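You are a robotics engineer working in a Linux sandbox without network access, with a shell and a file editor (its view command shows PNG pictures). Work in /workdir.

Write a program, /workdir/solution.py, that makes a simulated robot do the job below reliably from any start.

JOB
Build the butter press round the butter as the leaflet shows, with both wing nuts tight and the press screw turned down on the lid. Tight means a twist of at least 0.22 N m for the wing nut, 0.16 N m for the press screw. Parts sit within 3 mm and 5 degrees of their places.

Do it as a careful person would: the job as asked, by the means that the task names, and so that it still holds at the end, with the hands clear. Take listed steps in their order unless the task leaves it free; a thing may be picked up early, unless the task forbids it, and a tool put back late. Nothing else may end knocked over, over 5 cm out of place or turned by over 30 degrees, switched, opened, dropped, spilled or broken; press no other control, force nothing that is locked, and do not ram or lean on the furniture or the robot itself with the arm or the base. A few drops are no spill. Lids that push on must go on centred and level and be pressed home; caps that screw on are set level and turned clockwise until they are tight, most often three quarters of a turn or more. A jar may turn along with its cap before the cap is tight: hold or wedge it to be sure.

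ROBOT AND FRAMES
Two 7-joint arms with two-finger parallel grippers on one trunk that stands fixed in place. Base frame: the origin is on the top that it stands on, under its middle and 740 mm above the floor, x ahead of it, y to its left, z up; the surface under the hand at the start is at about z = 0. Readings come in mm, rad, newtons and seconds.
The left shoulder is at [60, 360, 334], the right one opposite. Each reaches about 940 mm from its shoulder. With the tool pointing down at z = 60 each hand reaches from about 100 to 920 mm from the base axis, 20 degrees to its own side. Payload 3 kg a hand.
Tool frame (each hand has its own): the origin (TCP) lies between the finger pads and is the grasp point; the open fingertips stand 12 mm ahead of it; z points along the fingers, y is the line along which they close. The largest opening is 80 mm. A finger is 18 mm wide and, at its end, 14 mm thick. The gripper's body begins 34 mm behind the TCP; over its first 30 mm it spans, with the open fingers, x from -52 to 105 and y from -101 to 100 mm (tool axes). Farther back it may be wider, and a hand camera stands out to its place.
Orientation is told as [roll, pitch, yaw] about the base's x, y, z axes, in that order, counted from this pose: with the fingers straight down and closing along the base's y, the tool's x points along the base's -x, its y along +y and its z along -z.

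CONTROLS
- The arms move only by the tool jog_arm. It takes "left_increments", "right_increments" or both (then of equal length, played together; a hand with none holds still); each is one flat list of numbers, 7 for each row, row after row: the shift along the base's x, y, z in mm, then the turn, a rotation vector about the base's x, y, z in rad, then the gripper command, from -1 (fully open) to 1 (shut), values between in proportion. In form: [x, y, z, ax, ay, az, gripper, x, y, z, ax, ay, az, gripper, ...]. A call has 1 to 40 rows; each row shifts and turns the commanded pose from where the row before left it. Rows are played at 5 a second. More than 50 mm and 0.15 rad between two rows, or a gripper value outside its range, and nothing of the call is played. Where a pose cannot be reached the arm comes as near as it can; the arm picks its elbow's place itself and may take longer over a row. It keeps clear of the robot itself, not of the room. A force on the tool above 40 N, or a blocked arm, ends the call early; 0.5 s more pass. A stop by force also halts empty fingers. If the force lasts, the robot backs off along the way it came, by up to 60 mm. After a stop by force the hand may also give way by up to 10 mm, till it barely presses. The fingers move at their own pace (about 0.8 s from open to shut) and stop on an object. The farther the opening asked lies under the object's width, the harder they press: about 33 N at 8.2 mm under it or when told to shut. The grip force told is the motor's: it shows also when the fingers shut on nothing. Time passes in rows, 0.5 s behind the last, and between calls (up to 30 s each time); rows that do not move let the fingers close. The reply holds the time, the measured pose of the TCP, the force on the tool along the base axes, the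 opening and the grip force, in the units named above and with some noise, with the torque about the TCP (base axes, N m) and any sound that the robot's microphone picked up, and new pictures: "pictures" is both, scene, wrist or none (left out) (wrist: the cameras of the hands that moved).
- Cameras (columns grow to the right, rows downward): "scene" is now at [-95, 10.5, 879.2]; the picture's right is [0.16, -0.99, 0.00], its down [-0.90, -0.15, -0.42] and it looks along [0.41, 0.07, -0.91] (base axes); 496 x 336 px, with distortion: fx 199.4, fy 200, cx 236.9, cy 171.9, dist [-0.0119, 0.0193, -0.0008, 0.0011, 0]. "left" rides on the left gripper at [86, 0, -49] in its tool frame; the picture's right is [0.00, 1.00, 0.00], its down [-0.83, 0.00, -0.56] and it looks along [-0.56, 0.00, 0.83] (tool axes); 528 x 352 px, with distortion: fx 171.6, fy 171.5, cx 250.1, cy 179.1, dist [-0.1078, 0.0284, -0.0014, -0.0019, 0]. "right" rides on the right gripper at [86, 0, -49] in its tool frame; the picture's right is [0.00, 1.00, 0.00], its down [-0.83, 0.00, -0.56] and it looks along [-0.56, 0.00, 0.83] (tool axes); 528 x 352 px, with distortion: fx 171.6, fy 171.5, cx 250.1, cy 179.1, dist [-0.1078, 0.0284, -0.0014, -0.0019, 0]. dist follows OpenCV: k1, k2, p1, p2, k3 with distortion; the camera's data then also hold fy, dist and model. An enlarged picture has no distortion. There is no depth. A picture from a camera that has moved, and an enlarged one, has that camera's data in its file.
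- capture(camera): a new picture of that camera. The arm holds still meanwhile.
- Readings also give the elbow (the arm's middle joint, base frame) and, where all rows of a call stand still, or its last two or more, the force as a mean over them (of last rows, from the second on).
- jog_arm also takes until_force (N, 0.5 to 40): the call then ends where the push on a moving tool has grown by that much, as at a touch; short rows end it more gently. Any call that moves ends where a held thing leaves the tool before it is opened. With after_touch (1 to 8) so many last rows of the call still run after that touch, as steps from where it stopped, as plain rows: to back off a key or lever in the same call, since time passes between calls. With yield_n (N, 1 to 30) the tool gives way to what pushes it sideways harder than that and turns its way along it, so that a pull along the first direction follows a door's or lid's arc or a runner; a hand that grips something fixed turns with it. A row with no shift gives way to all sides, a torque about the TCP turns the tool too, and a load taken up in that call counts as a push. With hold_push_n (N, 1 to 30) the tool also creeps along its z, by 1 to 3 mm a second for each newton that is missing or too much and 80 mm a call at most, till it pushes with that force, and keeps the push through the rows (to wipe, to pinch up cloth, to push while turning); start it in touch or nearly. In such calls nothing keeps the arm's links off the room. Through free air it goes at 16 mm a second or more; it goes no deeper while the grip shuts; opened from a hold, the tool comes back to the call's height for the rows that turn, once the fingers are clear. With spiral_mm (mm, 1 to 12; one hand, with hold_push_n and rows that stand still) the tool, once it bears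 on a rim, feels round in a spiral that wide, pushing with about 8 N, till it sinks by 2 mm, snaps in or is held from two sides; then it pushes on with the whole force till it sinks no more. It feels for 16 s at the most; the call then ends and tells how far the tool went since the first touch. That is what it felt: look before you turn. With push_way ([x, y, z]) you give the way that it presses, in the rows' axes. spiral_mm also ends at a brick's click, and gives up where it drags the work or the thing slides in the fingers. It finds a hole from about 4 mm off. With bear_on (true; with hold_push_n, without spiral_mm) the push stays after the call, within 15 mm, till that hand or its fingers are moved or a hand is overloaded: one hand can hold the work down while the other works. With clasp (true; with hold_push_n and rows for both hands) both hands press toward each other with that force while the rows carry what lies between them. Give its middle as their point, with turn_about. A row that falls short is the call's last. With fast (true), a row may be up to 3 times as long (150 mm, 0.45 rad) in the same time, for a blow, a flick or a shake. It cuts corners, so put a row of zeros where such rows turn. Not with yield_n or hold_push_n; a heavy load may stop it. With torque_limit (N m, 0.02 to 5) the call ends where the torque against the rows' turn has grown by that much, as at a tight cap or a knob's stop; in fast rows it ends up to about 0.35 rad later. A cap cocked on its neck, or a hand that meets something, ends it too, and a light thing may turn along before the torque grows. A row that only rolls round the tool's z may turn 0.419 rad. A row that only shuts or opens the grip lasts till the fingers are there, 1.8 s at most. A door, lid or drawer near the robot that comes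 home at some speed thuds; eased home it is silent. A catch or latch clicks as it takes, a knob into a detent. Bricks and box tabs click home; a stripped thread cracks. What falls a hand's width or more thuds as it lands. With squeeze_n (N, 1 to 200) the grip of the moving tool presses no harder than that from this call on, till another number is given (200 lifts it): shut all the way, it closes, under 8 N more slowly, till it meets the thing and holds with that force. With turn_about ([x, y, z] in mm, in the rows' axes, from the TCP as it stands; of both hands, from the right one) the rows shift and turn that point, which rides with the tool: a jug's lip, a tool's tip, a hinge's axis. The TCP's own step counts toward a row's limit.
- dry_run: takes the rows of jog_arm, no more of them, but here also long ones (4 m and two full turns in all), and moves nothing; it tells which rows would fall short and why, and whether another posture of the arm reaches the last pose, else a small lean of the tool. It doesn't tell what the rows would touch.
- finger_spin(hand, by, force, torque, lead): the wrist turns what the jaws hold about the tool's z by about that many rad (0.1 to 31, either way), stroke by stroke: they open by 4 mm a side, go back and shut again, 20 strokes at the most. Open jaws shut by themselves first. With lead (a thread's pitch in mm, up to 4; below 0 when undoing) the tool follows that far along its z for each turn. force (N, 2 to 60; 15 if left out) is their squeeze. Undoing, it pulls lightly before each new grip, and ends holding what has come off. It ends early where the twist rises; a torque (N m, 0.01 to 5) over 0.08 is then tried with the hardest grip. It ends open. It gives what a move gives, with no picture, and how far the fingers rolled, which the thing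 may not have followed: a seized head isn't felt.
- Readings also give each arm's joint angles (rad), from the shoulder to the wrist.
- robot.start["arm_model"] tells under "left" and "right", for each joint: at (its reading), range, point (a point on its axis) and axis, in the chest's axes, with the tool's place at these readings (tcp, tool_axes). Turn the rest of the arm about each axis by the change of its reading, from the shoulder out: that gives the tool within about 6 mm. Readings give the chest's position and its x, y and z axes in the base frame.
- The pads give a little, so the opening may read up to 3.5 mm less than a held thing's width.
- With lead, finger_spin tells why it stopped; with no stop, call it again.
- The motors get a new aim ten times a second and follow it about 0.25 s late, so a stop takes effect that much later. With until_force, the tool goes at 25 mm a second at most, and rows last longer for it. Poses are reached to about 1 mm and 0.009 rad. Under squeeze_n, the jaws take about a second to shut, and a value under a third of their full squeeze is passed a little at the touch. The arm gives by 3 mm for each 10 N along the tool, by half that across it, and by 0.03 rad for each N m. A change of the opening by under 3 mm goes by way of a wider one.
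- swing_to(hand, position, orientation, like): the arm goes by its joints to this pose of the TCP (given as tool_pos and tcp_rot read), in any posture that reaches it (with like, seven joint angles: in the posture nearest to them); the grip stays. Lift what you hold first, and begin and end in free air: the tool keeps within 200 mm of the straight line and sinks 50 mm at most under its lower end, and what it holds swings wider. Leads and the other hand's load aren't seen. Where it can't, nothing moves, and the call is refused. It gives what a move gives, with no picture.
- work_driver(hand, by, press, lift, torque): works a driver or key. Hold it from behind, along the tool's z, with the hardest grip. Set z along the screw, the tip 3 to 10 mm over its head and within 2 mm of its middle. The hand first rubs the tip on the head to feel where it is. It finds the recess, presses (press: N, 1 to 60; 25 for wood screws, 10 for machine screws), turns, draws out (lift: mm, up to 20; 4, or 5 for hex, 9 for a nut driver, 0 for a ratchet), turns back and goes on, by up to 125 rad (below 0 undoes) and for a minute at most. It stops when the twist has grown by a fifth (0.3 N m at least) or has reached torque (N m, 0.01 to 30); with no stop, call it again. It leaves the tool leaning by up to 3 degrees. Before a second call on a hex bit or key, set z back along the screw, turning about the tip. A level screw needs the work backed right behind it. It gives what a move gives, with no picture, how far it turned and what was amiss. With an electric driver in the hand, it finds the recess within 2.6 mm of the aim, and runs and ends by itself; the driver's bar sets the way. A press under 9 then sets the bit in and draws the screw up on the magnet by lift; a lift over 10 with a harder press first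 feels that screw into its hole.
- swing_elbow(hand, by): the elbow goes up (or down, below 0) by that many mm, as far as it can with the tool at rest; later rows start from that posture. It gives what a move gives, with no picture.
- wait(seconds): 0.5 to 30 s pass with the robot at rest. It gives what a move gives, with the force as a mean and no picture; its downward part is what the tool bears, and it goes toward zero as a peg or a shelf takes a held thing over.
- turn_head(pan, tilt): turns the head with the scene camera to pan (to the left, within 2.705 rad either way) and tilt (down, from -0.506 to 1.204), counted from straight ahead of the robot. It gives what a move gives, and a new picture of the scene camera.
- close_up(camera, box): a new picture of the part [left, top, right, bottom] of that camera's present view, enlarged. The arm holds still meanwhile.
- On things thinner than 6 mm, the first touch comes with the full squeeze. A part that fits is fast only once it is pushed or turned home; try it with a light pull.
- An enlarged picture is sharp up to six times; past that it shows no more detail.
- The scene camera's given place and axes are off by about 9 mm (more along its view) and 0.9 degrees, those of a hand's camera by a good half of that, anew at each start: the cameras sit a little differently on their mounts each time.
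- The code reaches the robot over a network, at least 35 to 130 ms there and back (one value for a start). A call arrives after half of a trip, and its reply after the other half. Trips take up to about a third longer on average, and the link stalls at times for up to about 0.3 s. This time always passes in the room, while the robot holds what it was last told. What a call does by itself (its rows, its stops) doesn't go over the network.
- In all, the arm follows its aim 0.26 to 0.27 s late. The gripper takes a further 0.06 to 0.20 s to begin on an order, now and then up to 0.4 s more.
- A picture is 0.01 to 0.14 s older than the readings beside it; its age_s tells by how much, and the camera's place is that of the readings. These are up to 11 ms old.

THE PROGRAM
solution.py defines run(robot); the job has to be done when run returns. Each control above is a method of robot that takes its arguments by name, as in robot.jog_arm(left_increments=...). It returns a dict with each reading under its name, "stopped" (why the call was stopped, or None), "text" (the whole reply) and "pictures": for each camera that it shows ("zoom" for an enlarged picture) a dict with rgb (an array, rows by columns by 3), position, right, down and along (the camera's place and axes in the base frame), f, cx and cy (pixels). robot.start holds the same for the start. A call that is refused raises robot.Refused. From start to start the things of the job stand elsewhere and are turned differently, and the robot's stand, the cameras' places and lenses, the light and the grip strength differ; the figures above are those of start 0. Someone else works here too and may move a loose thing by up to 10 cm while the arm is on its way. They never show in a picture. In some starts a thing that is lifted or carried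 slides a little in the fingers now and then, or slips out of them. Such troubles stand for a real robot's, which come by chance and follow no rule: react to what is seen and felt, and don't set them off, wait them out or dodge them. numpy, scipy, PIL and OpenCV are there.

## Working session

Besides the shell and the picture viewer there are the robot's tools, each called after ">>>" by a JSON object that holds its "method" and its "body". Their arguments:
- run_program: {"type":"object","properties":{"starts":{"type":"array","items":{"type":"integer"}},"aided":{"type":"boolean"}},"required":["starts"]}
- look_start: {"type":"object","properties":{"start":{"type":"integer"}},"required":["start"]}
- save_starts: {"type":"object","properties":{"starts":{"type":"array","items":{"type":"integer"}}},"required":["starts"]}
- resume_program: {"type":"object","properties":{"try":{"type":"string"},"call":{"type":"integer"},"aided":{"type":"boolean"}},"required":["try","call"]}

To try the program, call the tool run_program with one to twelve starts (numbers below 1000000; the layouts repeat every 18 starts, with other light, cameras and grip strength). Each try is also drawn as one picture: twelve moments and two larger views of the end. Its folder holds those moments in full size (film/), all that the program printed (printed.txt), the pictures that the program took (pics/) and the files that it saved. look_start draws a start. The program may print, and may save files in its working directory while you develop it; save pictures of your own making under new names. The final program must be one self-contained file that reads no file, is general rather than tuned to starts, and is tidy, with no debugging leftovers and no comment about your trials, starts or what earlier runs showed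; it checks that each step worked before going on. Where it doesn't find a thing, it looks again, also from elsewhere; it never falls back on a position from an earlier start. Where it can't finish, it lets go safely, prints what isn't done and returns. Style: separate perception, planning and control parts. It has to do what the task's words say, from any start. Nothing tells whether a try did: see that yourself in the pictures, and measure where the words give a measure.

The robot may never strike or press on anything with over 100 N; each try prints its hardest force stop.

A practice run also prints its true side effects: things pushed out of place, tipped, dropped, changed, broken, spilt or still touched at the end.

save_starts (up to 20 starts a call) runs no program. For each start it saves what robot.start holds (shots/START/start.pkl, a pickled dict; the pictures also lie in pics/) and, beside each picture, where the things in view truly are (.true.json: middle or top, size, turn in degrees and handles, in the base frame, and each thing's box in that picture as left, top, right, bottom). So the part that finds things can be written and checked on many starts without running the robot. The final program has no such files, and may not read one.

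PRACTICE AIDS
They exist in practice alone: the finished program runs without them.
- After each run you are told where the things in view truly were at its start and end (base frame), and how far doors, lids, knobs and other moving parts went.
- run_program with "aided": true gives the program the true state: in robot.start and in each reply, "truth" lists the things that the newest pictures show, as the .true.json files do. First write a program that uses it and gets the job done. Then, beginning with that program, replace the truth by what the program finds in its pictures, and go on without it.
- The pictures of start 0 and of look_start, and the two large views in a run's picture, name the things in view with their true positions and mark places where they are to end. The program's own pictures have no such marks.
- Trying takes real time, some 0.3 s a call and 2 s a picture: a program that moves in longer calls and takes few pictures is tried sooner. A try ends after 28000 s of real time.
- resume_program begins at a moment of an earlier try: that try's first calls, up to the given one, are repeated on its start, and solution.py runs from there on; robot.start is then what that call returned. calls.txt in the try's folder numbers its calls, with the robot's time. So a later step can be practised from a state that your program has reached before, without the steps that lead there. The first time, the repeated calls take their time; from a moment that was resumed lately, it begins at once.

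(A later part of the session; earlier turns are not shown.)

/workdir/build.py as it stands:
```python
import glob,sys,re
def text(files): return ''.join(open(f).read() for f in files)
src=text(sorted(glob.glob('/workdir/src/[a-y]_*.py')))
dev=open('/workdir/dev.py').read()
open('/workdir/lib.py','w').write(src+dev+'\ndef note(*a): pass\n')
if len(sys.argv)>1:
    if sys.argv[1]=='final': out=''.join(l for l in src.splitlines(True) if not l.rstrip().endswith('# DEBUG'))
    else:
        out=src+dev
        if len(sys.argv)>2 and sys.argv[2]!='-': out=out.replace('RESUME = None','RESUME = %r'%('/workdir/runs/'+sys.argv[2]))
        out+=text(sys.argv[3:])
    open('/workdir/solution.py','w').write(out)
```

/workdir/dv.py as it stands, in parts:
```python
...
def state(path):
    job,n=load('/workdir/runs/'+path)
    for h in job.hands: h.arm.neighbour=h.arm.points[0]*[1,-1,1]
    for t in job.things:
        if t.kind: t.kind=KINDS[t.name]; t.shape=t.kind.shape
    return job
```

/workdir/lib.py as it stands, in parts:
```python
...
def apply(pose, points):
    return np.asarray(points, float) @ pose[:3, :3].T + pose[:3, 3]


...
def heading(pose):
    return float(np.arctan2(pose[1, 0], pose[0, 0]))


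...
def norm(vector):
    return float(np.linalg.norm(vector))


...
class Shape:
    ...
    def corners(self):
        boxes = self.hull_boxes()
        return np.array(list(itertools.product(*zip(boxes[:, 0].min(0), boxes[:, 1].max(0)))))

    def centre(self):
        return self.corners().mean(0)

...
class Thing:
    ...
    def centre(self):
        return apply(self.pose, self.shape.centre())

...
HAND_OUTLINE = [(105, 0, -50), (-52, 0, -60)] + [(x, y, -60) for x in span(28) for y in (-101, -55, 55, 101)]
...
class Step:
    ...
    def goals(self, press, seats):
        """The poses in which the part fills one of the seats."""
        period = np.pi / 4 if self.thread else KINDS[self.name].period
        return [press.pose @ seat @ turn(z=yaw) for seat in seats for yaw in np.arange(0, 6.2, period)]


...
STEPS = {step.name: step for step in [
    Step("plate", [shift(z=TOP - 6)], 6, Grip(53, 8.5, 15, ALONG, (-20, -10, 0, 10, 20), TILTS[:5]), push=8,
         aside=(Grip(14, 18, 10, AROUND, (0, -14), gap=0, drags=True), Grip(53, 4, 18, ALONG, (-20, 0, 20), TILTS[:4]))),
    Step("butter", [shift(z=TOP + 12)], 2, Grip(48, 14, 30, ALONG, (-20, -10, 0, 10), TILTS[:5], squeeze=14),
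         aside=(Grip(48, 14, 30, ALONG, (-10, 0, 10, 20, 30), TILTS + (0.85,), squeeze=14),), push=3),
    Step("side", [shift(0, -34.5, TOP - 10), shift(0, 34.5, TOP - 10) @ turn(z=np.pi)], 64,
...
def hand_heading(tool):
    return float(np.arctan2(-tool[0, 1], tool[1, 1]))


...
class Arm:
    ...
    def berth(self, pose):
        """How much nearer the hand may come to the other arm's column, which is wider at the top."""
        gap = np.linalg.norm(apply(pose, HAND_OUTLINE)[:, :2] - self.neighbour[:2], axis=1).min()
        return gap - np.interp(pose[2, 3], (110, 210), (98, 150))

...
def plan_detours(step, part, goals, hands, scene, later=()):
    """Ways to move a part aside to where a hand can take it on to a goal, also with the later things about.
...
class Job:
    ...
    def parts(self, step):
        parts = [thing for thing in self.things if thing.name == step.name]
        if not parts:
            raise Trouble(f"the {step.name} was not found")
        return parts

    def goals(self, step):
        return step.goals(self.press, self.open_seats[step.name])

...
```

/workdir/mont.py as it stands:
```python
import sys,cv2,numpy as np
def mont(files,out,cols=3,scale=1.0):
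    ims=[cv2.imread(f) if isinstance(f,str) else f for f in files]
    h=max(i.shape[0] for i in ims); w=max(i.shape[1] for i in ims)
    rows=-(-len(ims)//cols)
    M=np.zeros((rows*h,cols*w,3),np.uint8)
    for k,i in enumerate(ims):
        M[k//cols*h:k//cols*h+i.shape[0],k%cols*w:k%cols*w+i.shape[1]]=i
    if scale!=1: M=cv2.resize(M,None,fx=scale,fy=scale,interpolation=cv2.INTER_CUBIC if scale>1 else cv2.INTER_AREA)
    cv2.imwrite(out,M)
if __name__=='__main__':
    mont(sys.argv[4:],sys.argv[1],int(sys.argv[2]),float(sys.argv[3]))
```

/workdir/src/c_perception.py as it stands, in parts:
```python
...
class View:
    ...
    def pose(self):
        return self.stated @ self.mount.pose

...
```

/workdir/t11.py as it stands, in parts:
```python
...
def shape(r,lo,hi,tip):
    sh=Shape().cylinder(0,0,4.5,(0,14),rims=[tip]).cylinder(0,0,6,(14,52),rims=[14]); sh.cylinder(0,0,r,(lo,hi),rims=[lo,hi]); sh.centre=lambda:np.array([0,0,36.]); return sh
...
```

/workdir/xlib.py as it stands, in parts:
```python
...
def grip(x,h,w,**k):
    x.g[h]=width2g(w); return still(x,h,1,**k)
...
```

```bash
cd /workdir && cat src/f_job.py; cat dev.py; cat dv.py
```

```text
# ======================================================================================
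# The job
# ======================================================================================

ATTEMPTS = 5
MOUNT_PLAY = np.array([5, 5, 10, 0.012, 0.012, 0.012])      # how far a camera may sit from its stated pose
PRESS_PLAY = np.array([3, 3, 0.3, 0.002, 0.002, 0.03])
SEARCH = [(0, 0), (0, 0), (1.2, 0), (-1.2, 0), (0, 1.2), (0, -1.2), (1.3, 1.3), (-1.3, -1.3), (1.3, -1.3), (-1.3, 1.3),
          (2.4, 0), (-2.4, 0)]


class Job:
    """Keeps track of the things on the table and works through the leaflet."""

    def __init__(self, robot):
        self.hands = self.left, self.right = Hand(robot, "left"), Hand(robot, "right")
        self.press = None       # the board with all that is built on it
        self.things = []        # all else on the table
        self.plan = None        # the plan that is being carried out
        self.blocked = set()    # the postures that the robot did not reach
        self.open_seats = {name: list(step.seats) for name, step in STEPS.items()}

    @property
    def scene(self):
        return [self.press, TRUNK, WALL] + self.things

    def others(self, part):
        return [thing for thing in self.scene if thing is not part]

    def parts(self, step):
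        parts = [thing for thing in self.things if thing.name == step.name]
        if not parts:
            raise Trouble(f"the {step.name} was not found")
        return parts

    def goals(self, step):
        return step.goals(self.press, self.open_seats[step.name])

    def take_turn(self, hand):
        for other in self.hands:
            if other is not hand:
                other.retire()

    # ---- Looking over the table ----

    def overview(self, hand, x, y):
        """A view from high above a point of the table."""
        self.take_turn(hand)
        hand.swing(camera_over(np.array([x + 64, y, 0]), 440, 0, 0.596, hand.camera))
        hand.set_opening(80)
        return hand.look([(x + a, y + b, 0) for a in span(240) for b in span(340)])

    def calibrate(self):
        """Finds the board, and from views round it how the two cameras really sit."""
        views = []
        for hand in self.hands:
            hand.go(hand.front)
        for hand in self.hands:
            views.append(self.overview(hand, 336, 60))
            self.press = self.press or detect([PlanView(views[-1])], "board", [], least=0.3)
            if not self.press:
                raise Trouble("the board was not found")
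            middle = apply(self.press.pose, [0, 0, 40])
            for yaw, pitch in (-1.4, 0.45), (0.3, 0.05):
                hand.go(camera_over(middle, 300, hand.sign * yaw, pitch, hand.camera))
                views.append(hand.look(apply(self.press.pose, self.press.shape.corners())))
        loose = {self.press: ON_TABLE, self.left.mount: MOUNT_PLAY, self.right.mount: MOUNT_PLAY}
        fit(views, [self.press], loose, [self.press], 12)
        scores = [agreement([view], self.press, []) for view in views]
        note('calibrated', scores, [difference(shift(), hand.mount.pose) for hand in self.hands], self.press)  # DEBUG
        if min(scores) < 0.5:
            raise Trouble("the views of the board do not agree")

    def find_press(self, plan):
        if settle([plan.view], self.press, self.scene) < 0.5:
            board = detect([plan], "board", [], least=0.25)
            if not board:
                raise Trouble("the press was not found")
            turns = round(wrap(heading(self.press.pose) - heading(board.pose)) / np.pi)
            self.press.pose = board.pose @ turn(z=turns * np.pi)
            note('press moved', settle([plan.view], self.press, []), self.press)  # DEBUG

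    def survey(self):
        """Lists anew all that stands on the table."""
        plans = [PlanView(self.overview(*place)) for place in
                 ((self.right, 336, 60), (self.right, 336, -240), (self.left, 336, 360))]
        self.find_press(plans[0])
        found = [self.press] + [leaflet for plan in plans for leaflet in plan.leaflets()]
        found += [thing for thing in self.things if thing.kind and still_there(plans, thing, self.scene)]
        for name in list(KINDS)[1:]:
            for _ in range(len(self.open_seats.get(name, [name])) - sum(thing.name == name for thing in found)):
                thing = detect(plans, name, found)
                note('found' if not self.things else 'refound', name, thing)  # DEBUG
                found += [thing] if thing else []
        butter = [thing for thing in found if thing.name == "butter" and not self.things]
        found += [Thing("dish", DISH, thing.pose) for thing in butter] + [thing for thing in self.things if thing.name == "dish"]
        self.things = found[1:] + [box for plan in plans for box in plan.clutter(found + [ARM_FEET])]

    # ---- Taking and carrying ----

    def get_ready(self, plans):
        """The first plan that the robot finds within its reach, with the hand swung to its beginning."""
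        refused = set()
        for plan in plans:
            if plan.posture not in refused | self.blocked:
                self.take_turn(plan.hand)
                if plan.hand.swing(plan.route.poses[0]) and plan.hand.can_follow(plan.route):
                    note('plan', plan.part.name, plan.hand.side, 'fit' if plan.step else 'drag' if plan.grip.drags else 'carry', plan.cost, plan.grasp[:3, 3], lean(plan.grasp), plan.route.room, plan.goal[:2, 3])  # DEBUG
                    self.plan = plan
                    return plan
                refused.add(plan.posture)
                note('  no', plan.part.name, plan.hand.side, plan.cost, plan.grasp[:3, 3], lean(plan.grasp), plan.route.room)  # DEBUG
                if len(refused) > 5:
                    break
        return None

    def look_closely(self, hand, part, reach=5):
        view = hand.look(part.surroundings(15 + reach))
        before = part.pose
        score = settle([view], part, self.scene, reach)
        note('close look', score, difference(before, part.pose)[:2], part, view)  # DEBUG
        if score < part.kind.faintest or abs(wrap(heading(part.pose) - heading(before))) > 0.5:
            part.pose = before
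            raise Trouble(f"the {part.name} is not where it was")

    def approach(self, plan):
        """Brings the open fingers over the part, after a close look at it."""
        hand, part = plan.hand, plan.part
        hand.opening = plan.grip.opening
        hand.go_by(*hand.arm.way_down(part.pose @ plan.grasp, plan.grip.depth)[:2])
        self.look_closely(hand, part)
        hand.go_by(raised(part.pose @ plan.grasp, plan.grip.depth))

    def pick(self, plan):
        """Takes the part, and lifts it."""
        hand, part, grip = plan.hand, plan.part, plan.grip
        self.approach(plan)
        if hand.touch(part.pose @ plan.grasp, 5):
            note('met', difference(part.pose @ plan.grasp, hand.pose), hand.force)  # DEBUG
            raise Trouble(f"the fingers met something beside the {part.name}")
        hand.set_opening(0, squeeze_n=grip.squeeze)
        note('gripped', hand.width, difference(hand.pose, part.pose @ plan.grasp)[:3])  # DEBUG
        if not -4.5 < hand.width - grip.width < 2.5:
            raise Trouble(f"the fingers did not get the {part.name}")
        plan.held, plan.origin = inverse(hand.pose) @ part.pose, part.pose
        plan.held[1, 3] = inverse(plan.grasp)[1, 3]
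        hand.rise(grip.depth)

    def carry(self, plan, back=False):
        way = plan.crossing[::-1] if back else plan.crossing
        plan.hand.travel(path(plan.hand.aim, way[0]) + way[1:])
        if plan.hand.width < plan.grip.width - 5:
            raise Dropped("the part slipped out of the fingers")

    def release(self, plan, opening=0):
        hand = plan.hand
        plan.part.pose, plan.held = hand.pose @ plan.held, None
        hand.set_opening(max(opening, hand.width + RELEASE_GAP, plan.grip.width + RELEASE_GAP))
        hand.rise(plan.grip.depth)
        hand.go_by(hand.arm.outward(raised(hand.aim, 40)))

    def set_down(self, plan, goal, height):
        """Lowers the held part from so high above a goal till it stands, and lets it go."""
        plan.hand.go(raised(goal @ inverse(plan.held), height))
        plan.hand.touch(raised(goal @ inverse(plan.held), -8), 4, row=2.5)
        note('set down', difference(goal, plan.hand.pose @ plan.held))  # DEBUG
        self.release(plan)
        plan.part.pose = levelled(plan.part.pose, goal[2, 3])

    def drag(self, plan):
        """Sets the fingertips on the part, and slides it over the mat."""
        hand, part = plan.hand, plan.part
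        self.approach(plan)
        if not hand.touch(raised(part.pose @ plan.grasp, -4), 2, row=2):
            raise Trouble(f"the {part.name} is not where it was")
        held = inverse(hand.pose) @ part.pose
        hand.bear(path(hand.aim, plan.goal @ inverse(held), row=(5, 0.04), eased=False), 5)
        part.pose = levelled(hand.pose @ held, part.pose[2, 3])
        note('dragged', difference(plan.goal, part.pose), hand.force)  # DEBUG
        hand.rise(plan.grip.depth)
        hand.go_by(hand.arm.outward(raised(hand.aim, LOOK_HEIGHT - plan.grip.depth)))

    def move_aside(self, step, later=()):
        """Moves one of the step's parts to where it is easier to take; tells whether there was a way."""
        plans = (plan_detours(step, part, self.goals(step), self.hands, self.scene, later) for part in self.parts(step))
        plan = self.get_ready(itertools.chain.from_iterable(plans))
        if not plan:
            return False
        if plan.grip.drags:
            self.drag(plan)
        else:
            self.pick(plan)
            self.carry(plan)
            self.set_down(plan, plan.goal, plan.hover)
        self.look_closely(plan.hand, plan.part, reach=10)
        return True

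    def clear_crossbar(self):
        """Takes the crossbar from behind the board while it can be had, if the mould will be in the hand's way."""
        step, later = STEPS["crossbar"], [Thing("mould", MOULD, self.press.pose)]
        for _ in range(4):
            if next(plan_fittings(step, self.parts(step), self.goals(step), self.hands, self.scene + later, EASY), None):
                return
            if not (self.move_aside(step, later) or self.move_aside(step)):
                return

    # ---- Fitting ----

    def sight(self, plan, seat, gripped, evidence):
        """Measures the held part and the press in one picture."""
        hand, part = plan.hand, plan.part
        part.pose = hand.pose @ gripped
        view = hand.look(np.vstack([part.surroundings(8), part.at(self.press.pose @ seat).surroundings(8),
                                    apply(self.press.pose, [(x, y, TOP) for x in span(80) for y in span(45)])]))
        before = self.press.pose  # DEBUG
        self.check_press(view)
        score = fit_held(view, part, self.scene, hand.pose, evidence)
        note('sight', score, difference(before, self.press.pose)[:2], difference(gripped, inverse(hand.pose) @ part.pose), view, part)  # DEBUG
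        plan.held = inverse(hand.pose) @ part.pose
        if score < part.kind.faintest or abs(rotation_vector(plan.held @ inverse(gripped))[1]) > 0.15:
            raise Trouble(f"the {part.name} has shifted in the fingers")

    def check_press(self, view):
        before = self.press.pose
        fit([view], [self.press], {self.press: PRESS_PLAY}, self.scene)
        score = agreement([view], self.press, self.scene)
        if score < .6: note('  press', score, view, self.press)  # DEBUG
        self.press.pose = levelled(self.press.pose, 0) if score > 0.35 else before
        if score <= 0.35:
            raise Trouble("the press is not where it was")

    def push_home(self, step, hand, home):
        """Lowers the held part from above its seat; tells whether it got there."""
        hand.go(raised(home, step.entry + 5))
        if step.entry > step.lead_in and hand.touch(raised(home, step.lead_in + 3), 4):
            note('insert early', difference(home, hand.pose), hand.force)  # DEBUG
            return False
        if not hand.touch(raised(home, step.lead_in - 5), step.push, row=1.5):
            hand.touch(raised(home, -6), step.push, row=3)
        if step.thread + 1.2 < (hand.pose - home)[2, 3] < step.lead_in - 1:
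            hand.touch(raised(home, -6), 1.5 * step.push, row=1.5)
        note('insert', difference(home, hand.pose), hand.force, hand.torque)  # DEBUG
        return (hand.pose - home)[2, 3] < step.thread + 1.8

    def insert(self, plan, seat):
        """Tries the part on its seat, and if it catches, a little beside it."""
        hand, step, gripped = plan.hand, plan.step, plan.held
        for offset, evidence in zip(SEARCH, itertools.cycle([0.11, 0.04])):
            self.sight(plan, seat, gripped, evidence)
            home = self.press.pose @ shift(*offset) @ seat @ inverse(plan.held)
            if self.push_home(step, hand, home):
                return
            hand.travel(path(hand.aim, raised(home, plan.hover), row=(8, 0.1)))
        raise Trouble(f"the {step.name} does not go in")

    def tighten(self, plan, seat):
        """Turns a threaded part down, half a turn to each grip, till it holds its torque."""
        hand, step = plan.hand, plan.step
        axis, lowest = (self.press.pose @ seat)[:3, 3], self.press.pose @ seat @ plan.grasp
        for _ in range(int(2 * (step.thread + 5) / step.pitch) + 4):
            gap = (hand.pose @ plan.held)[2, 3] - axis[2]
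            upright = lean(hand.aim) < 0.02
            tight = hand.twist(axis, step.pitch / 2 + 0.4, step.torque, 0.3 if upright and gap > 1 + step.pitch else 0.1)
            gap = (hand.pose @ plan.held)[2, 3] - axis[2]
            note('turn', tight, (hand.pose @ plan.held)[:3, 3] - axis, hand.force, hand.torque[2], hand.width)  # DEBUG
            if tight:
                return
            hand.set_opening(TURNING_OPENING)
            end = turn_about(axis, -np.pi) @ raised(lowest, max(gap, 1))
            hand.travel(path(hand.aim, end) + stroke(end, axis, np.pi, row=0.4))
            hand.set_opening(0)
            plan.held = inverse(hand.pose) @ shift(z=gap) @ self.press.pose @ seat
            if hand.width < plan.grip.width - 5:
                raise Dropped(f"the {step.name} came off")
        raise Trouble(f"the {step.name} does not get tight")

    def verify(self, plan, seat):
        hand, part = plan.hand, plan.part
        view = hand.look(self.press.surroundings(0))
        self.check_press(view)
        part.pose = self.press.pose @ seat
        fit([view], [part], {part: np.array([3, 3, 3, 0.05, 0.05, 0.05])}, self.scene)
        note('verify', agreement([view], part, self.scene), difference(seat, inverse(self.press.pose) @ part.pose), view, part, self.press)  # DEBUG

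    def choose(self, step):
        """A plan for the next part of a step; where there is no fair one, the part is moved aside first."""
        def fitting(dearest):
            return self.get_ready(plan_fittings(step, self.parts(step), self.goals(step), self.hands, self.scene, dearest))

        plan = fitting(FAIR)
        for _ in range(3):
            if plan or not self.move_aside(step):
                break
            plan = fitting(FAIR)
        plan = plan or fitting(DESPERATE)
        if not plan:
            raise Trouble(f"no hand can bring the {step.name} to its place")
        return plan

    def fit_part(self, step):
        plan = self.choose(step)
        seat = inverse(self.press.pose) @ plan.goal
        self.pick(plan)
        self.carry(plan)
        self.insert(plan, seat)
        if step.thread:
            self.plan = None
            self.tighten(plan, seat)
        self.release(plan, TURNING_OPENING if step.thread else 0)
        self.verify(plan, seat)
        self.things.remove(plan.part)
        self.press.shape = self.press.shape.joined(plan.part.shape, seat)
        seats = self.open_seats[step.name]
        del seats[int(np.argmin([norm((other - seat)[:3, 3]) for other in seats]))]

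    # ---- Working through the leaflet ----

    def put_back(self, plan):
        """Takes a held part back along the way that it came."""
        hand, way = plan.hand, plan.crossing
        nearest = int(np.argmin([norm(difference(hand.aim, pose) * [1, 1, 0.3, 100, 100, 100]) for pose in way]))
        hand.rise(max((way[nearest] - hand.aim)[2, 3], 1))
        hand.travel(path(hand.aim, way[nearest]) + way[nearest::-1])
        self.set_down(plan, plan.origin, plan.grip.depth)

    def back_off(self):
        """After trouble: puts a held part back, and frees the fingers."""
        plan, self.plan = self.plan, None
        if plan and plan.held is not None and plan.hand.width > plan.grip.width - 5:
            try:
                return self.put_back(plan)
            except Trouble:
                if plan.held is not None:
                    plan.hand.touch(raised(plan.hand.aim, -(plan.hand.aim @ plan.held)[2, 3] - 5), 4)
        for hand in self.hands:
            if hand.pose[2, 3] < READY_HEIGHT - 10:
                if hand.opening < hand.width + 2:
                    hand.set_opening(hand.width + RELEASE_GAP)
                hand.play(path(hand.aim, raised(hand.aim, 40), row=(8, 0.1)))

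    def persist(self, action, *arguments):
        """Tries an action, and after trouble again with a fresh look over the table."""
        for attempt in range(ATTEMPTS):
            try:
                if attempt and self.press:
                    self.survey()
                return action(*arguments)
            except Trouble as trouble:
                print(f"Trouble: {trouble}.")
                note('TROUBLE', str(trouble), [h.pose[:3, 3] for h in self.hands])  # DEBUG
                if isinstance(trouble, Blocked) and self.plan:
                    self.blocked.add(self.plan.posture)
                self.back_off()
        raise Trouble("it was tried too often")

    def work(self):
        if not self.press:
            self.persist(self.calibrate)
            self.survey()
        for step in STEPS.values():
            if step.name == "butter" and self.open_seats["butter"]:
                self.persist(self.clear_crossbar)
            while self.open_seats[step.name]:
                checkpoint(self)  # DEBUG
                self.persist(self.fit_part, step)
        for hand in self.hands:
            hand.retire()


def run(robot):
    Job(robot).work()


import pickle, time, traceback, os, copy
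RESUME = None
_log, _views, _state = [], [], dict(calls=0, clock=0, truth=None, job=None)
NAMES={'press board':'board','pattern plate':'plate','butter block':'butter','long mould side':'side','short mould end':'end','brass clamp':'clamp','pressing lid':'lid','crossbar':'crossbar','wing nut':'nut','press screw':'screw','grooved block':'rack','holding block':'block'}
def _fmt(a):
    if isinstance(a, Thing):
        s = f"<{a.name} {_fmt(a.pose[:3,3])} {np.degrees(heading(a.pose)):.1f}"
        c = [t for t in _state['truth'] or [] if NAMES.get(t['name']) == a.name]
        if c:
            t = min(c, key=lambda t: norm(np.array(t['centre']) - a.centre()))
            s += f" err {_fmt(a.centre() - t['centre'])} {(np.degrees(heading(a.pose)) - t['yaw'] + 90) % 180 - 90:.1f} t{t['tilt']}"
        return s + ">"
    if isinstance(a, View): return f"v{a.number}"
    if isinstance(a, np.ndarray) and a.shape == (6,): return _fmt(a[:3]) + '(' + ' '.join('%.0f' % (1000 * v) for v in a[3:]) + ')'
    if isinstance(a, (list, tuple, np.ndarray)): return '[' + ' '.join(_fmt(v) for v in a) + ']'
    if isinstance(a, (float, np.floating)): return ('%.2f' if abs(a) < 3 else '%.1f') % a
    return str(a)
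def note(*a):
    _out.write(f"{_state['calls']:4d} {_state['clock']:6.1f} " + ' '.join(_fmt(x) for x in a) + '\n'); _out.flush()
    for v in a:
        if isinstance(v, View) and _state['job'] and _state['job'].press:
            _views.append((a[0], v.number, [copy.copy(t) for t in _state['job'].scene], [copy.copy(t) for t in a if isinstance(t, Thing)], v.mount.pose.copy()))
_shots = {}
_look = Hand.look
def _logged_look(self, points):
    v = _look(self, points); v.number = _state['calls']
    _shots[v.number] = dict(pic=_state['pic'], hand=self.side, pose=self.pose, width=self.width, mount=self.mount.pose, truth=_state['truth'])
    return v
Hand.look = _logged_look
class Proxy:
    def __init__(s, robot): s._r, s.start, s.Refused = robot, robot.start, robot.Refused
    def __getattr__(s, name):
        if name.startswith('_'): raise AttributeError(name)
        def call(**k):
            _state['calls'] += 1
            r = getattr(s._r, name)(**k)
            _state['clock'] = r.get('clock', _state['clock'])
            for line in r.get('text', '').splitlines():
                if any(w in line.lower() for w in ('sound', 'heard', 'thud', 'click', 'crack', 'slid', 'gave way')): note('TEXT', name, line[:250])
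            if r.get('pictures'):
                _state['pic'] = list(r['pictures'].values())[0]
                if r.get('truth'): _state['truth'] = r['truth']
            return r
        return call
def checkpoint(job):
    robots = [h.robot for h in job.hands]
    for h in job.hands: h.robot = None; h.arm.descents = {}; h.reply = None
    _dump((job, _state['calls']), f"state{_state['calls']}.pkl")
    for h, r in zip(job.hands, robots): h.robot = r
    note('CHECKPOINT')
_CLASSES = {c.__name__: c for c in (Job, Hand, Arm, Thing, Shape, Kind, Route, Plan, Grip, Step)}
class _P(pickle.Pickler):
    def persistent_id(s, o): return o.__name__ if isinstance(o, type) and _CLASSES.get(o.__name__) is o else None
    def reducer_override(s, o):
        if _CLASSES.get(type(o).__name__) is type(o): return object.__new__, (type(o),), o.__dict__
        return NotImplemented
class _U(pickle.Unpickler):
    def persistent_load(s, n): return _CLASSES[n]
def _dump(o, f):
    with open(f, 'wb') as h: _P(h).dump(o)
def load(f):
    with open(f, 'rb') as h: return _U(h).load()
def run(robot):
    global _out
    _out = open('log.txt', 'w'); robot = Proxy(robot); t0 = time.time()
    if RESUME:
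        job, _state['calls'] = load(RESUME)
        for h in job.hands: h.robot = robot
        for n, seats in job.open_seats.items(): seats[:] = [min(STEPS[n].seats, key=lambda x: norm((x - o)[:3, 3])) for o in seats]
        for t in job.things:
            if t.kind: t.kind = KINDS[t.name]; t.shape = t.kind.shape
    else: job = Job(robot)
    _state['job'] = job
    try: job.work()
    except Exception as e:
        note('FAILED', traceback.format_exc()); print('FAILED', repr(e))
    note('END', time.time() - t0, time.process_time())
    _dump((_shots, _views), 'views.pkl')
from lib import *
import pickle,time
from mont import mont
NAMES={'press board':'board','pattern plate':'plate','butter block':'butter','long mould side':'side','short mould end':'end','brass clamp':'clamp','pressing lid':'lid','crossbar':'crossbar','wing nut':'nut','press screw':'screw','grooved block':'rack','holding block':'block'}
def pose_of(p):
    T=shift(*p[0]); T[:3,:3]=p[1]; return T
def view_of(s,mounts,w=80):
    return View(s['pic'],mounts[s['hand']],[Thing('f',finger_shape(w),pose_of(s['pose']))])
def truth_things(T):
    out=[]
    for t in T:
        if t['name'] in NAMES:
            n=NAMES[t['name']];k=KINDS[n]; out.append(Thing(n,k.shape,shift(*t['centre'][:2],k.foot)@turn(z=np.radians(t['yaw'])),k))
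    return out
def draw(view,things,scene=None,s=2):
    im=np.ascontiguousarray(cv2.resize(view.image[...,::-1].clip(0,255).astype(np.uint8),None,fx=s,fy=s,interpolation=cv2.INTER_CUBIC))
    for m in match_edges([view],things,things if scene is None else scene,0):
        g,a=m.errors(1.3*m.blur)
        for u,b in zip(m.pixels,a): cv2.circle(im,tuple(int(v) for v in ((u+.5)*s-.5)*16),16,(0,255,0) if b>.4 else (0,0,255),-1,cv2.LINE_AA,4)
    return im
def err(t,T):
    c=[x for x in T if x.name==t.name]
    if not c: return np.zeros(3)
    x=min(c,key=lambda x:norm(x.pose[:2,3]-t.pose[:2,3])); p=t.kind.period
    return np.r_[t.pose[:2,3]-x.pose[:2,3], np.degrees((heading(t.pose)-heading(x.pose)+p/2)%p-p/2) if p else 0]

def state(path):
    job,n=load('/workdir/runs/'+path)
    for h in job.hands: h.arm.neighbour=h.arm.points[0]*[1,-1,1]
    for t in job.things:
        if t.kind: t.kind=KINDS[t.name]; t.shape=t.kind.shape
    return job
```

```bash
cd /workdir && for s in 120 110; do echo == $s; grep -E ' (detect|found|refound) ' runs/030_start$s/log.txt | grep butter | head -8 | cut -c1-200; ./lg 030_start$s | grep -v -E "still 0\.[5-9]| off " | head -40; done
```

```text
== 120
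  36   68.1 detect butter False []
  36   68.1 detect butter True [0.41 0.39 0.37 0.34]
  36   68.1 found butter None
  69  155.9 TROUBLE the butter was not found [[-60.2 879.3 420.5] [265.1 46.9 97.3]]
  84  185.7 detect butter False []
  84  185.7 detect butter True [0.49 0.39 0.19 0.14]
  84  185.7 refound butter <butter [238.3 474.6 4.0] 107.5 err [-0.68 0.65 -0.50] 0.5 t0>
 100  218.4 detect butter False []
  23   49.0 calibrated [0.84 0.85 0.82 0.83 0.81 0.83] [[-3.6 0.09 1.95](1 4 1) [2.48 -3.5 -2.68](3 -5 -4)] <board [270.6 66.6 0.00] 75.6 err [-0.37 -0.36 0.00] -0.4 t0>
  42  106.4 plan plate right drag 6.6 [-0.00 -14.0 30.0] 0.00 0.93 [278.4 270.3]
  44  110.6 close look 0.81 [-0.83 0.29] <plate [214.5 288.6 -0.00] 52.3 err [-0.47 0.63 -0.00] 0.3 t0> v44
  47  118.8 dragged [-0.07 0.50 -0.00](0 0 1) [-2.20 0.50 5.3]
  51  122.3 close look 0.81 [-1.04 0.37] <plate [277.3 271.2 -0.00] 61.3 err [-0.75 0.20 -0.00] 0.3 t0> v51
  54  131.6 plan plate right fit 5.8 [-20.0 0.00 20.5] 0.00 0.17 [270.7 66.7]
  56  134.8 close look 0.91 [-0.03 -0.58] <plate [277.2 270.6 -0.00] 61.3 err [-0.78 -0.37 -0.00] 0.3 t0> v56
  59  140.0 gripped 52.2 [0.02 -0.12 0.10]
  62  146.5 sight 0.87 [-0.46 0.58] [0.39 -0.25 -0.06](0 -2 0) v62 <plate [270.0 66.7 36.5] 75.6 err [-0.98 -0.27 0.53] 0.6 t0>
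  65  152.4 insert [0.27 -0.17 0.11](-4 1 -3) [-0.60 -1.10 1.80] [0.11 -0.06 0.01]
  69  155.9 verify 0.81 [0.26 -0.06 0.26](3 4 -6) v69 <plate [270.1 67.0 22.3] 75.4 err [-0.85 -0.02 0.26] 0.4 t0> <board [270.0 66.7 0.00] 75.7 err [-1.00 -0.28 0.00] -0.3 t0>
  84  185.7 refound butter <butter [238.3 474.6 4.0] 107.5 err [-0.68 0.65 -0.50] 0.5 t0>
  84  185.7 TROUBLE no hand can bring the butter to its place [[443.9 360.6 351.4] [-59.3 -879.9 420.0]]
 100  218.4   still 0.47 <butter [238.4 474.9 4.0] 107.4 err [-0.64 0.94 -0.50] 0.4 t0>
 100  218.4 refound butter <butter [238.4 474.9 4.0] 107.4 err [-0.63 0.90 -0.50] 0.4 t0>
 100  218.4 TROUBLE no hand can bring the butter to its place [[443.8 361.2 352.1] [-60.4 -880.0 419.9]]
 116  251.1   still 0.49 <butter [238.6 474.8 4.0] 107.4 err [-0.35 0.80 -0.50] 0.4 t0>
 116  251.1 refound screw <screw [452.9 -284.6 8.0] -100.2 err [-1.07 0.37 -0.85] -0.2 t0>
 116  251.1 refound butter <butter [238.7 474.8 4.0] 107.4 err [-0.34 0.79 -0.50] 0.4 t0>
 116  251.1 TROUBLE no hand can bring the butter to its place [[443.3 360.6 352.0] [-59.5 -879.7 420.1]]
 132  281.8   still 0.48 <butter [238.4 474.8 4.0] 107.3 err [-0.57 0.75 -0.50] 0.3 t0>
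 132  281.8 refound butter <butter [238.4 474.7 4.0] 107.3 err [-0.57 0.75 -0.50] 0.3 t0>
 132  281.8 TROUBLE no hand can bring the butter to its place [[443.9 360.2 351.6] [-60.6 -879.9 420.0]]
<run_path>.Trouble: it was tried too often

 132  281.8 END 410.9 49.7
== 110
  37   71.6 detect butter False []
  37   71.6 detect butter True [0.38 0.37 0.37 0.30]
  37   71.6 found butter None
  58  126.5 TROUBLE the butter was not found [[-60.2 879.7 420.0] [277.8 60.5 99.4]]
  73  152.3 detect butter False []
  73  152.3 detect butter True [0.41 0.41 0.30]
  73  152.3 refound butter None
  73  152.3 TROUBLE the butter was not found [[443.5 360.5 351.8] [-60.5 -880.0 419.9]]
  24   50.7 calibrated [0.80 0.82 0.83 0.82 0.86 0.87] [[5.0 -0.89 -5.7](-3 5 -8) [-0.71 -2.00 -1.14](2 -11 -8)] <board [279.0 51.6 0.00] 90.6 err [0.97 -0.41 0.00] -0.4 t0>
  43  102.0 plan plate right fit 5.9 [10.0 0.00 21.8] 0.15 0.59 [278.9 51.8]
  45  105.5 close look 0.94 [0.61 0.11] <plate [269.8 290.2 0.00] 81.9 err [0.82 0.16 0.00] -0.1 t0> v45
  48  110.8 gripped 52.2 [-0.07 0.26 -0.32]
  51  117.8 sight 0.92 [-0.06 -0.37] [0.05 -0.26 -0.31](0 -1 1) v51 <plate [279.0 51.7 36.3] 90.6 err [0.01 -0.28 0.32] -0.4 t0>
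  54  122.7 insert [-0.08 0.48 0.02](-0 -0 -2) [-1.00 -0.10 1.50] [-0.13 0.01 -0.01]
  58  126.5 verify 0.94 [-0.07 -0.26 0.19](-6 4 -3) v58 <plate [278.9 51.2 22.2] 90.4 err [-0.10 -0.75 0.19] -0.6 t0> <board [278.7 51.3 0.00] 90.6 err [0.69 -0.71 0.00] -0.4 t0>
  73  152.3   still 0.45 <screw [519.4 -304.8 8.0] -65.6 err [0.36 0.18 -0.85] -0.6 t0>
  73  152.3 refound screw <screw [519.4 -304.8 8.0] -65.6 err [0.36 0.16 -0.85] -0.6 t0>
  73  152.3 refound butter None
  89  184.8   still 0.45 <screw [519.4 -304.7 8.0] -65.6 err [0.41 0.35 -0.85] -0.6 t0>
  89  184.8 refound screw <screw [519.4 -304.7 8.0] -65.6 err [0.42 0.34 -0.85] -0.6 t0>
  89  184.8 refound butter None
 105  216.2   still 0.45 <screw [519.3 -304.8 8.0] -65.6 err [0.34 0.24 -0.85] -0.6 t0>
 105  216.2 refound screw <screw [519.3 -304.8 8.0] -65.5 err [0.33 0.25 -0.85] -0.5 t0>
 105  216.2 refound butter None
 121  247.9   still 0.47 <screw [519.3 -304.8 8.0] -65.5 err [0.26 0.19 -0.85] -0.5 t0>
 121  247.9 refound screw <screw [519.3 -304.8 8.0] -65.5 err [0.26 0.20 -0.85] -0.5 t0>
 121  247.9 refound butter None
<run_path>.Trouble: it was tried too often

 121  247.9 END 313.4 32.8
```

```bash
cd /workdir && for s in 122 123; do echo == $s; ./lg 030_start$s | grep -v -E "still 0\.[5-9]| off " | head -24; done
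```

```text
== 122
  24   53.8 calibrated [0.86 0.89 0.87 0.85 0.87 0.87] [[6.6 4.5 -6.0](4 -8 -6) [0.17 -0.05 3.2](7 2 5)] <board [301.0 49.9 0.00] 108.7 err [0.03 -0.08 0.00] -0.3 t0>
  43  112.0 dry right hand would fall short: row 14, 15, 16, 17 (row 14: the arm would meet the other arm; short by 5.0 mm and 0.0 rad; another posture of the arm reaches the last pose)
  43  112.0   no plate right 9.9 [-7.0 -12.1 30.0] 0.00 0.97
  45  114.2 dry right hand would fall short: row 14 (row 14: the arm would meet the other arm; short by 11.0 mm and 0.0 rad; another posture of the arm reaches the last pose)
  45  114.2   no plate right 12.9 [-0.00 -14.0 30.0] 0.00 0.88
  47  117.7 dry right hand would fall short: row 13, 14 (row 13: the arm would meet the other arm; short by 10.0 mm and 0.0 rad; another posture of the arm reaches the last pose)
  47  117.7   no plate right 16.2 [7.0 -12.1 30.0] 0.00 0.87
  47  117.7 TROUBLE no hand can bring the plate to its place [[-60.0 879.7 420.1] [380.2 280.4 330.0]]
  65  169.1 dry right hand would fall short: row 14, 15, 16, 17 (row 14: the arm would meet the other arm; short by 5.0 mm and 0.0 rad; another posture of the arm reaches the last pose)
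  65  169.1   no plate right 10.0 [-7.0 -12.1 30.0] 0.00 0.97
  67  171.3 dry right hand would fall short: row 14 (row 14: the arm would meet the other arm; short by 11.0 mm and 0.0 rad; another posture of the arm reaches the last pose)
  67  171.3   no plate right 13.0 [-0.00 -14.0 30.0] 0.00 0.88
  69  174.5 dry right hand would fall short: row 13, 14 (row 13: the arm would meet the other arm; short by 10.0 mm and 0.0 rad; another posture of the arm reaches the last pose)
  69  174.5   no plate right 16.3 [7.0 -12.1 30.0] 0.00 0.87
  69  174.5 TROUBLE no hand can bring the plate to its place [[-59.8 879.2 420.1] [379.8 280.3 330.4]]
  87  226.6 dry right hand would fall short: row 14, 15, 16, 17 (row 14: the arm would meet the robot's body; short by 4.0 mm and 0.0 rad; another posture of the arm reaches the last pose)
  87  226.6   no plate right 10.1 [-7.0 -12.1 30.0] 0.00 0.97
  89  229.5 dry right hand would fall short: row 14 (row 14: the arm would meet the other arm; short by 11.0 mm and 0.0 rad; another posture of the arm reaches the last pose)
  89  229.5   no plate right 13.1 [-0.00 -14.0 30.0] 0.00 0.88
  91  232.8 dry right hand would fall short: row 13, 14 (row 13: the arm would meet the other arm; short by 12.0 mm and 0.0 rad; another posture of the arm reaches the last pose)
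  91  232.8   no plate right 16.4 [7.0 -12.1 30.0] 0.00 0.86
  91  232.8 TROUBLE no hand can bring the plate to its place [[-61.8 880.2 419.8] [379.6 281.4 330.4]]
 109  280.7 dry right hand would fall short: row 14, 15, 16, 17 (row 14: the arm would meet the robot's body; short by 4.0 mm and 0.0 rad; another posture of the arm reaches the last pose)
 109  280.7   no plate right 9.9 [-7.0 -12.1 30.0] 0.00 0.97
== 123
  24   50.5 calibrated [0.83 0.81 0.85 0.82 0.77 0.82] [[-0.83 -3.8 -2.98](-1 -6 -1) [1.97 1.26 -8.5](-2 -2 -3)] <board [293.8 45.1 -0.00] 92.3 err [-0.19 0.07 -0.00] 0.3 t0>
  43  110.2 dry right hand would fall short: row 12, 13, 14, 15, 16, 17 (row 12: the arm would meet the other arm; short by 12.0 mm and 0.0 rad; another posture of the arm reaches the last pose)
  43  110.2   no plate right 9.0 [-7.0 -12.1 30.0] 0.00 0.89
  45  115.2 dry right hand would fall short: row 13, 14, 15 (row 13: the arm would meet the other arm; short by 29.0 mm and 0.0 rad; another posture of the arm reaches the last pose)
  45  115.2   no plate right 9.4 [-12.1 -7.0 30.0] 0.00 0.93
  47  127.0 dry right hand would fall short: row 14 (row 14: the arm would meet the other arm; short by 7.0 mm and 0.0 rad; another posture of the arm reaches the last pose)
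  47  127.0   no plate right 13.8 [-20.0 0.00 16.0] 0.00 0.93
  47  127.0 TROUBLE no hand can bring the plate to its place [[-60.6 880.0 420.2] [379.9 280.8 329.8]]
  65  193.7 dry right hand would fall short: row 12, 13, 14, 15, 16, 17 (row 12: the arm would meet the other arm; short by 12.0 mm and 0.0 rad; another posture of the arm reaches the last pose)
  65  193.7   no plate right 9.0 [-7.0 -12.1 30.0] 0.00 0.89
  67  199.2 dry right hand would fall short: row 13, 14, 15 (row 13: the arm would meet the other arm; short by 29.0 mm and 0.0 rad; another posture of the arm reaches the last pose)
  67  199.2   no plate right 9.3 [-12.1 -7.0 30.0] 0.00 0.93
  69  210.3 dry right hand would fall short: row 14 (row 14: the arm would meet the other arm; short by 7.0 mm and 0.0 rad; another posture of the arm reaches the last pose)
  69  210.3   no plate right 13.8 [-20.0 0.00 16.0] 0.00 0.93
  69  210.3 TROUBLE no hand can bring the plate to its place [[-60.8 879.5 419.9] [379.8 280.3 330.4]]
  87  277.5 dry right hand would fall short: row 12, 13, 14, 15, 16, 17 (row 12: the arm would meet the other arm; short by 12.0 mm and 0.0 rad; another posture of the arm reaches the last pose)
  87  277.5   no plate right 8.9 [-7.0 -12.1 30.0] 0.00 0.89
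  89  282.3 dry right hand would fall short: row 13, 14, 15 (row 13: the arm would meet the other arm; short by 29.0 mm and 0.0 rad; another posture of the arm reaches the last pose)
  89  282.3   no plate right 9.2 [-12.1 -7.0 30.0] 0.00 0.93
  91  293.3 dry right hand would fall short: row 14 (row 14: the arm would meet the other arm; short by 7.0 mm and 0.0 rad; another posture of the arm reaches the last pose)
  91  293.3   no plate right 13.6 [-20.0 0.00 16.0] 0.00 0.93
  91  293.3 TROUBLE no hand can bring the plate to its place [[-60.0 879.2 419.6] [379.5 280.3 330.1]]
 109  358.2 dry right hand would fall short: row 12, 13, 14, 15, 16, 17 (row 12: the arm would meet the other arm; short by 12.0 mm and 0.0 rad; another posture of the arm reaches the last pose)
 109  358.2   no plate right 9.2 [-7.0 -12.1 30.0] 0.00 0.89
```

```bash
cd /workdir && ls runs/030_start12{0,2,3}/ | head -60; cat allplan; ls tmp/*.py | tr '\n' ' '
```

```text
runs/030_start120/:
calls.txt
film
film.png
log.txt
pics
printed.txt
solution.py
state36.pkl
state69.pkl
views.pkl

runs/030_start122/:
calls.txt
film
film.png
log.txt
pics
printed.txt
solution.py
state37.pkl
views.pkl

runs/030_start123/:
calls.txt
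film
film.png
log.txt
pics
printed.txt
solution.py
state37.pkl
views.pkl
#!/bin/bash
cd /workdir; python build.py; export OMP_NUM_THREADS=1
a=("$@"); [ $# = 0 ] && a=($(seq 0 17)); h=$(( (${#a[@]}+1)/2 ))
(timeout 570 python t2.py ${a[@]:0:$h} > tmp/o1.txt 2>&1 & timeout 570 python t2.py ${a[@]:$h} > tmp/o2.txt 2>&1; wait); cat tmp/o1.txt tmp/o2.txt | sed 's/\. / /g; s/\.\]/]/g; s/\[ /[/g; s/ tilt0.00//; s/ sk0.00//; s/ off0//; s/ n[0-9]* / /; s/ w[0-9]* / /' | awk '/^start/{printf "\n%s:",$2;next}{printf " |%s",$0}' | sed 's/  */ /g'
tmp/col.py tmp/d.py tmp/m1.py tmp/p1.py tmp/p2.py tmp/post.py 
```

```bash
cd /workdir && python build.py && cat > tmp/p1.py <<'E'
from dv import *
import glob
for s in (122,123):
    f=sorted(glob.glob(f'runs/030_start{s}/state*.pkl'))[0]
    job=state(f[5:]); step=STEPS['plate']; part=job.parts(step)[0]
    print(s, part.pose[:2,3].round(), np.degrees(heading(part.pose)).round())
    for t in job.things:
        if t.centre()[1]>150: print('  ',t.name,t.centre().round(), (t.shape.corners().max(0)-t.shape.corners().min(0)).round(), np.degrees(heading(t.pose)).round())
    n=0
    for plan in plan_detours(step,part,job.goals(step),job.hands,job.scene):
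        if n and plan.posture in seen: continue
        seen=(seen if n else set())|{plan.posture}; n+=1
        print('plan',plan.hand.side,round(plan.cost,1),plan.grip.drags,plan.goal[:2,3].round())
        poses=plan.route.poses[::-int(np.ceil(len(plan.route.poses) / 40))][::-1]
        arm=plan.hand.arm
        for i,p in enumerate(poses[:20],1):
            if i>8: print('   ',i,p[:3,3].round(),np.degrees(hand_heading(p)).round(), 'gap',np.linalg.norm(apply(p, HAND_OUTLINE)[:, :2] - arm.neighbour[:2], axis=1).round(), 'berth',round(arm.berth(p)))
        if n>2: break
E
PYTHONPATH=. OMP_NUM_THREADS=1 python tmp/p1.py
```

```text
Traceback (most recent call last):
  File "/workdir/tmp/p1.py", line 1, in <module>
    from dv import *
  File "/workdir/dv.py", line 1, in <module>
    from lib import *
  File "/workdir/lib.py", line 12, in <module>
    import cv2
ModuleNotFoundError: No module named 'cv2'
```

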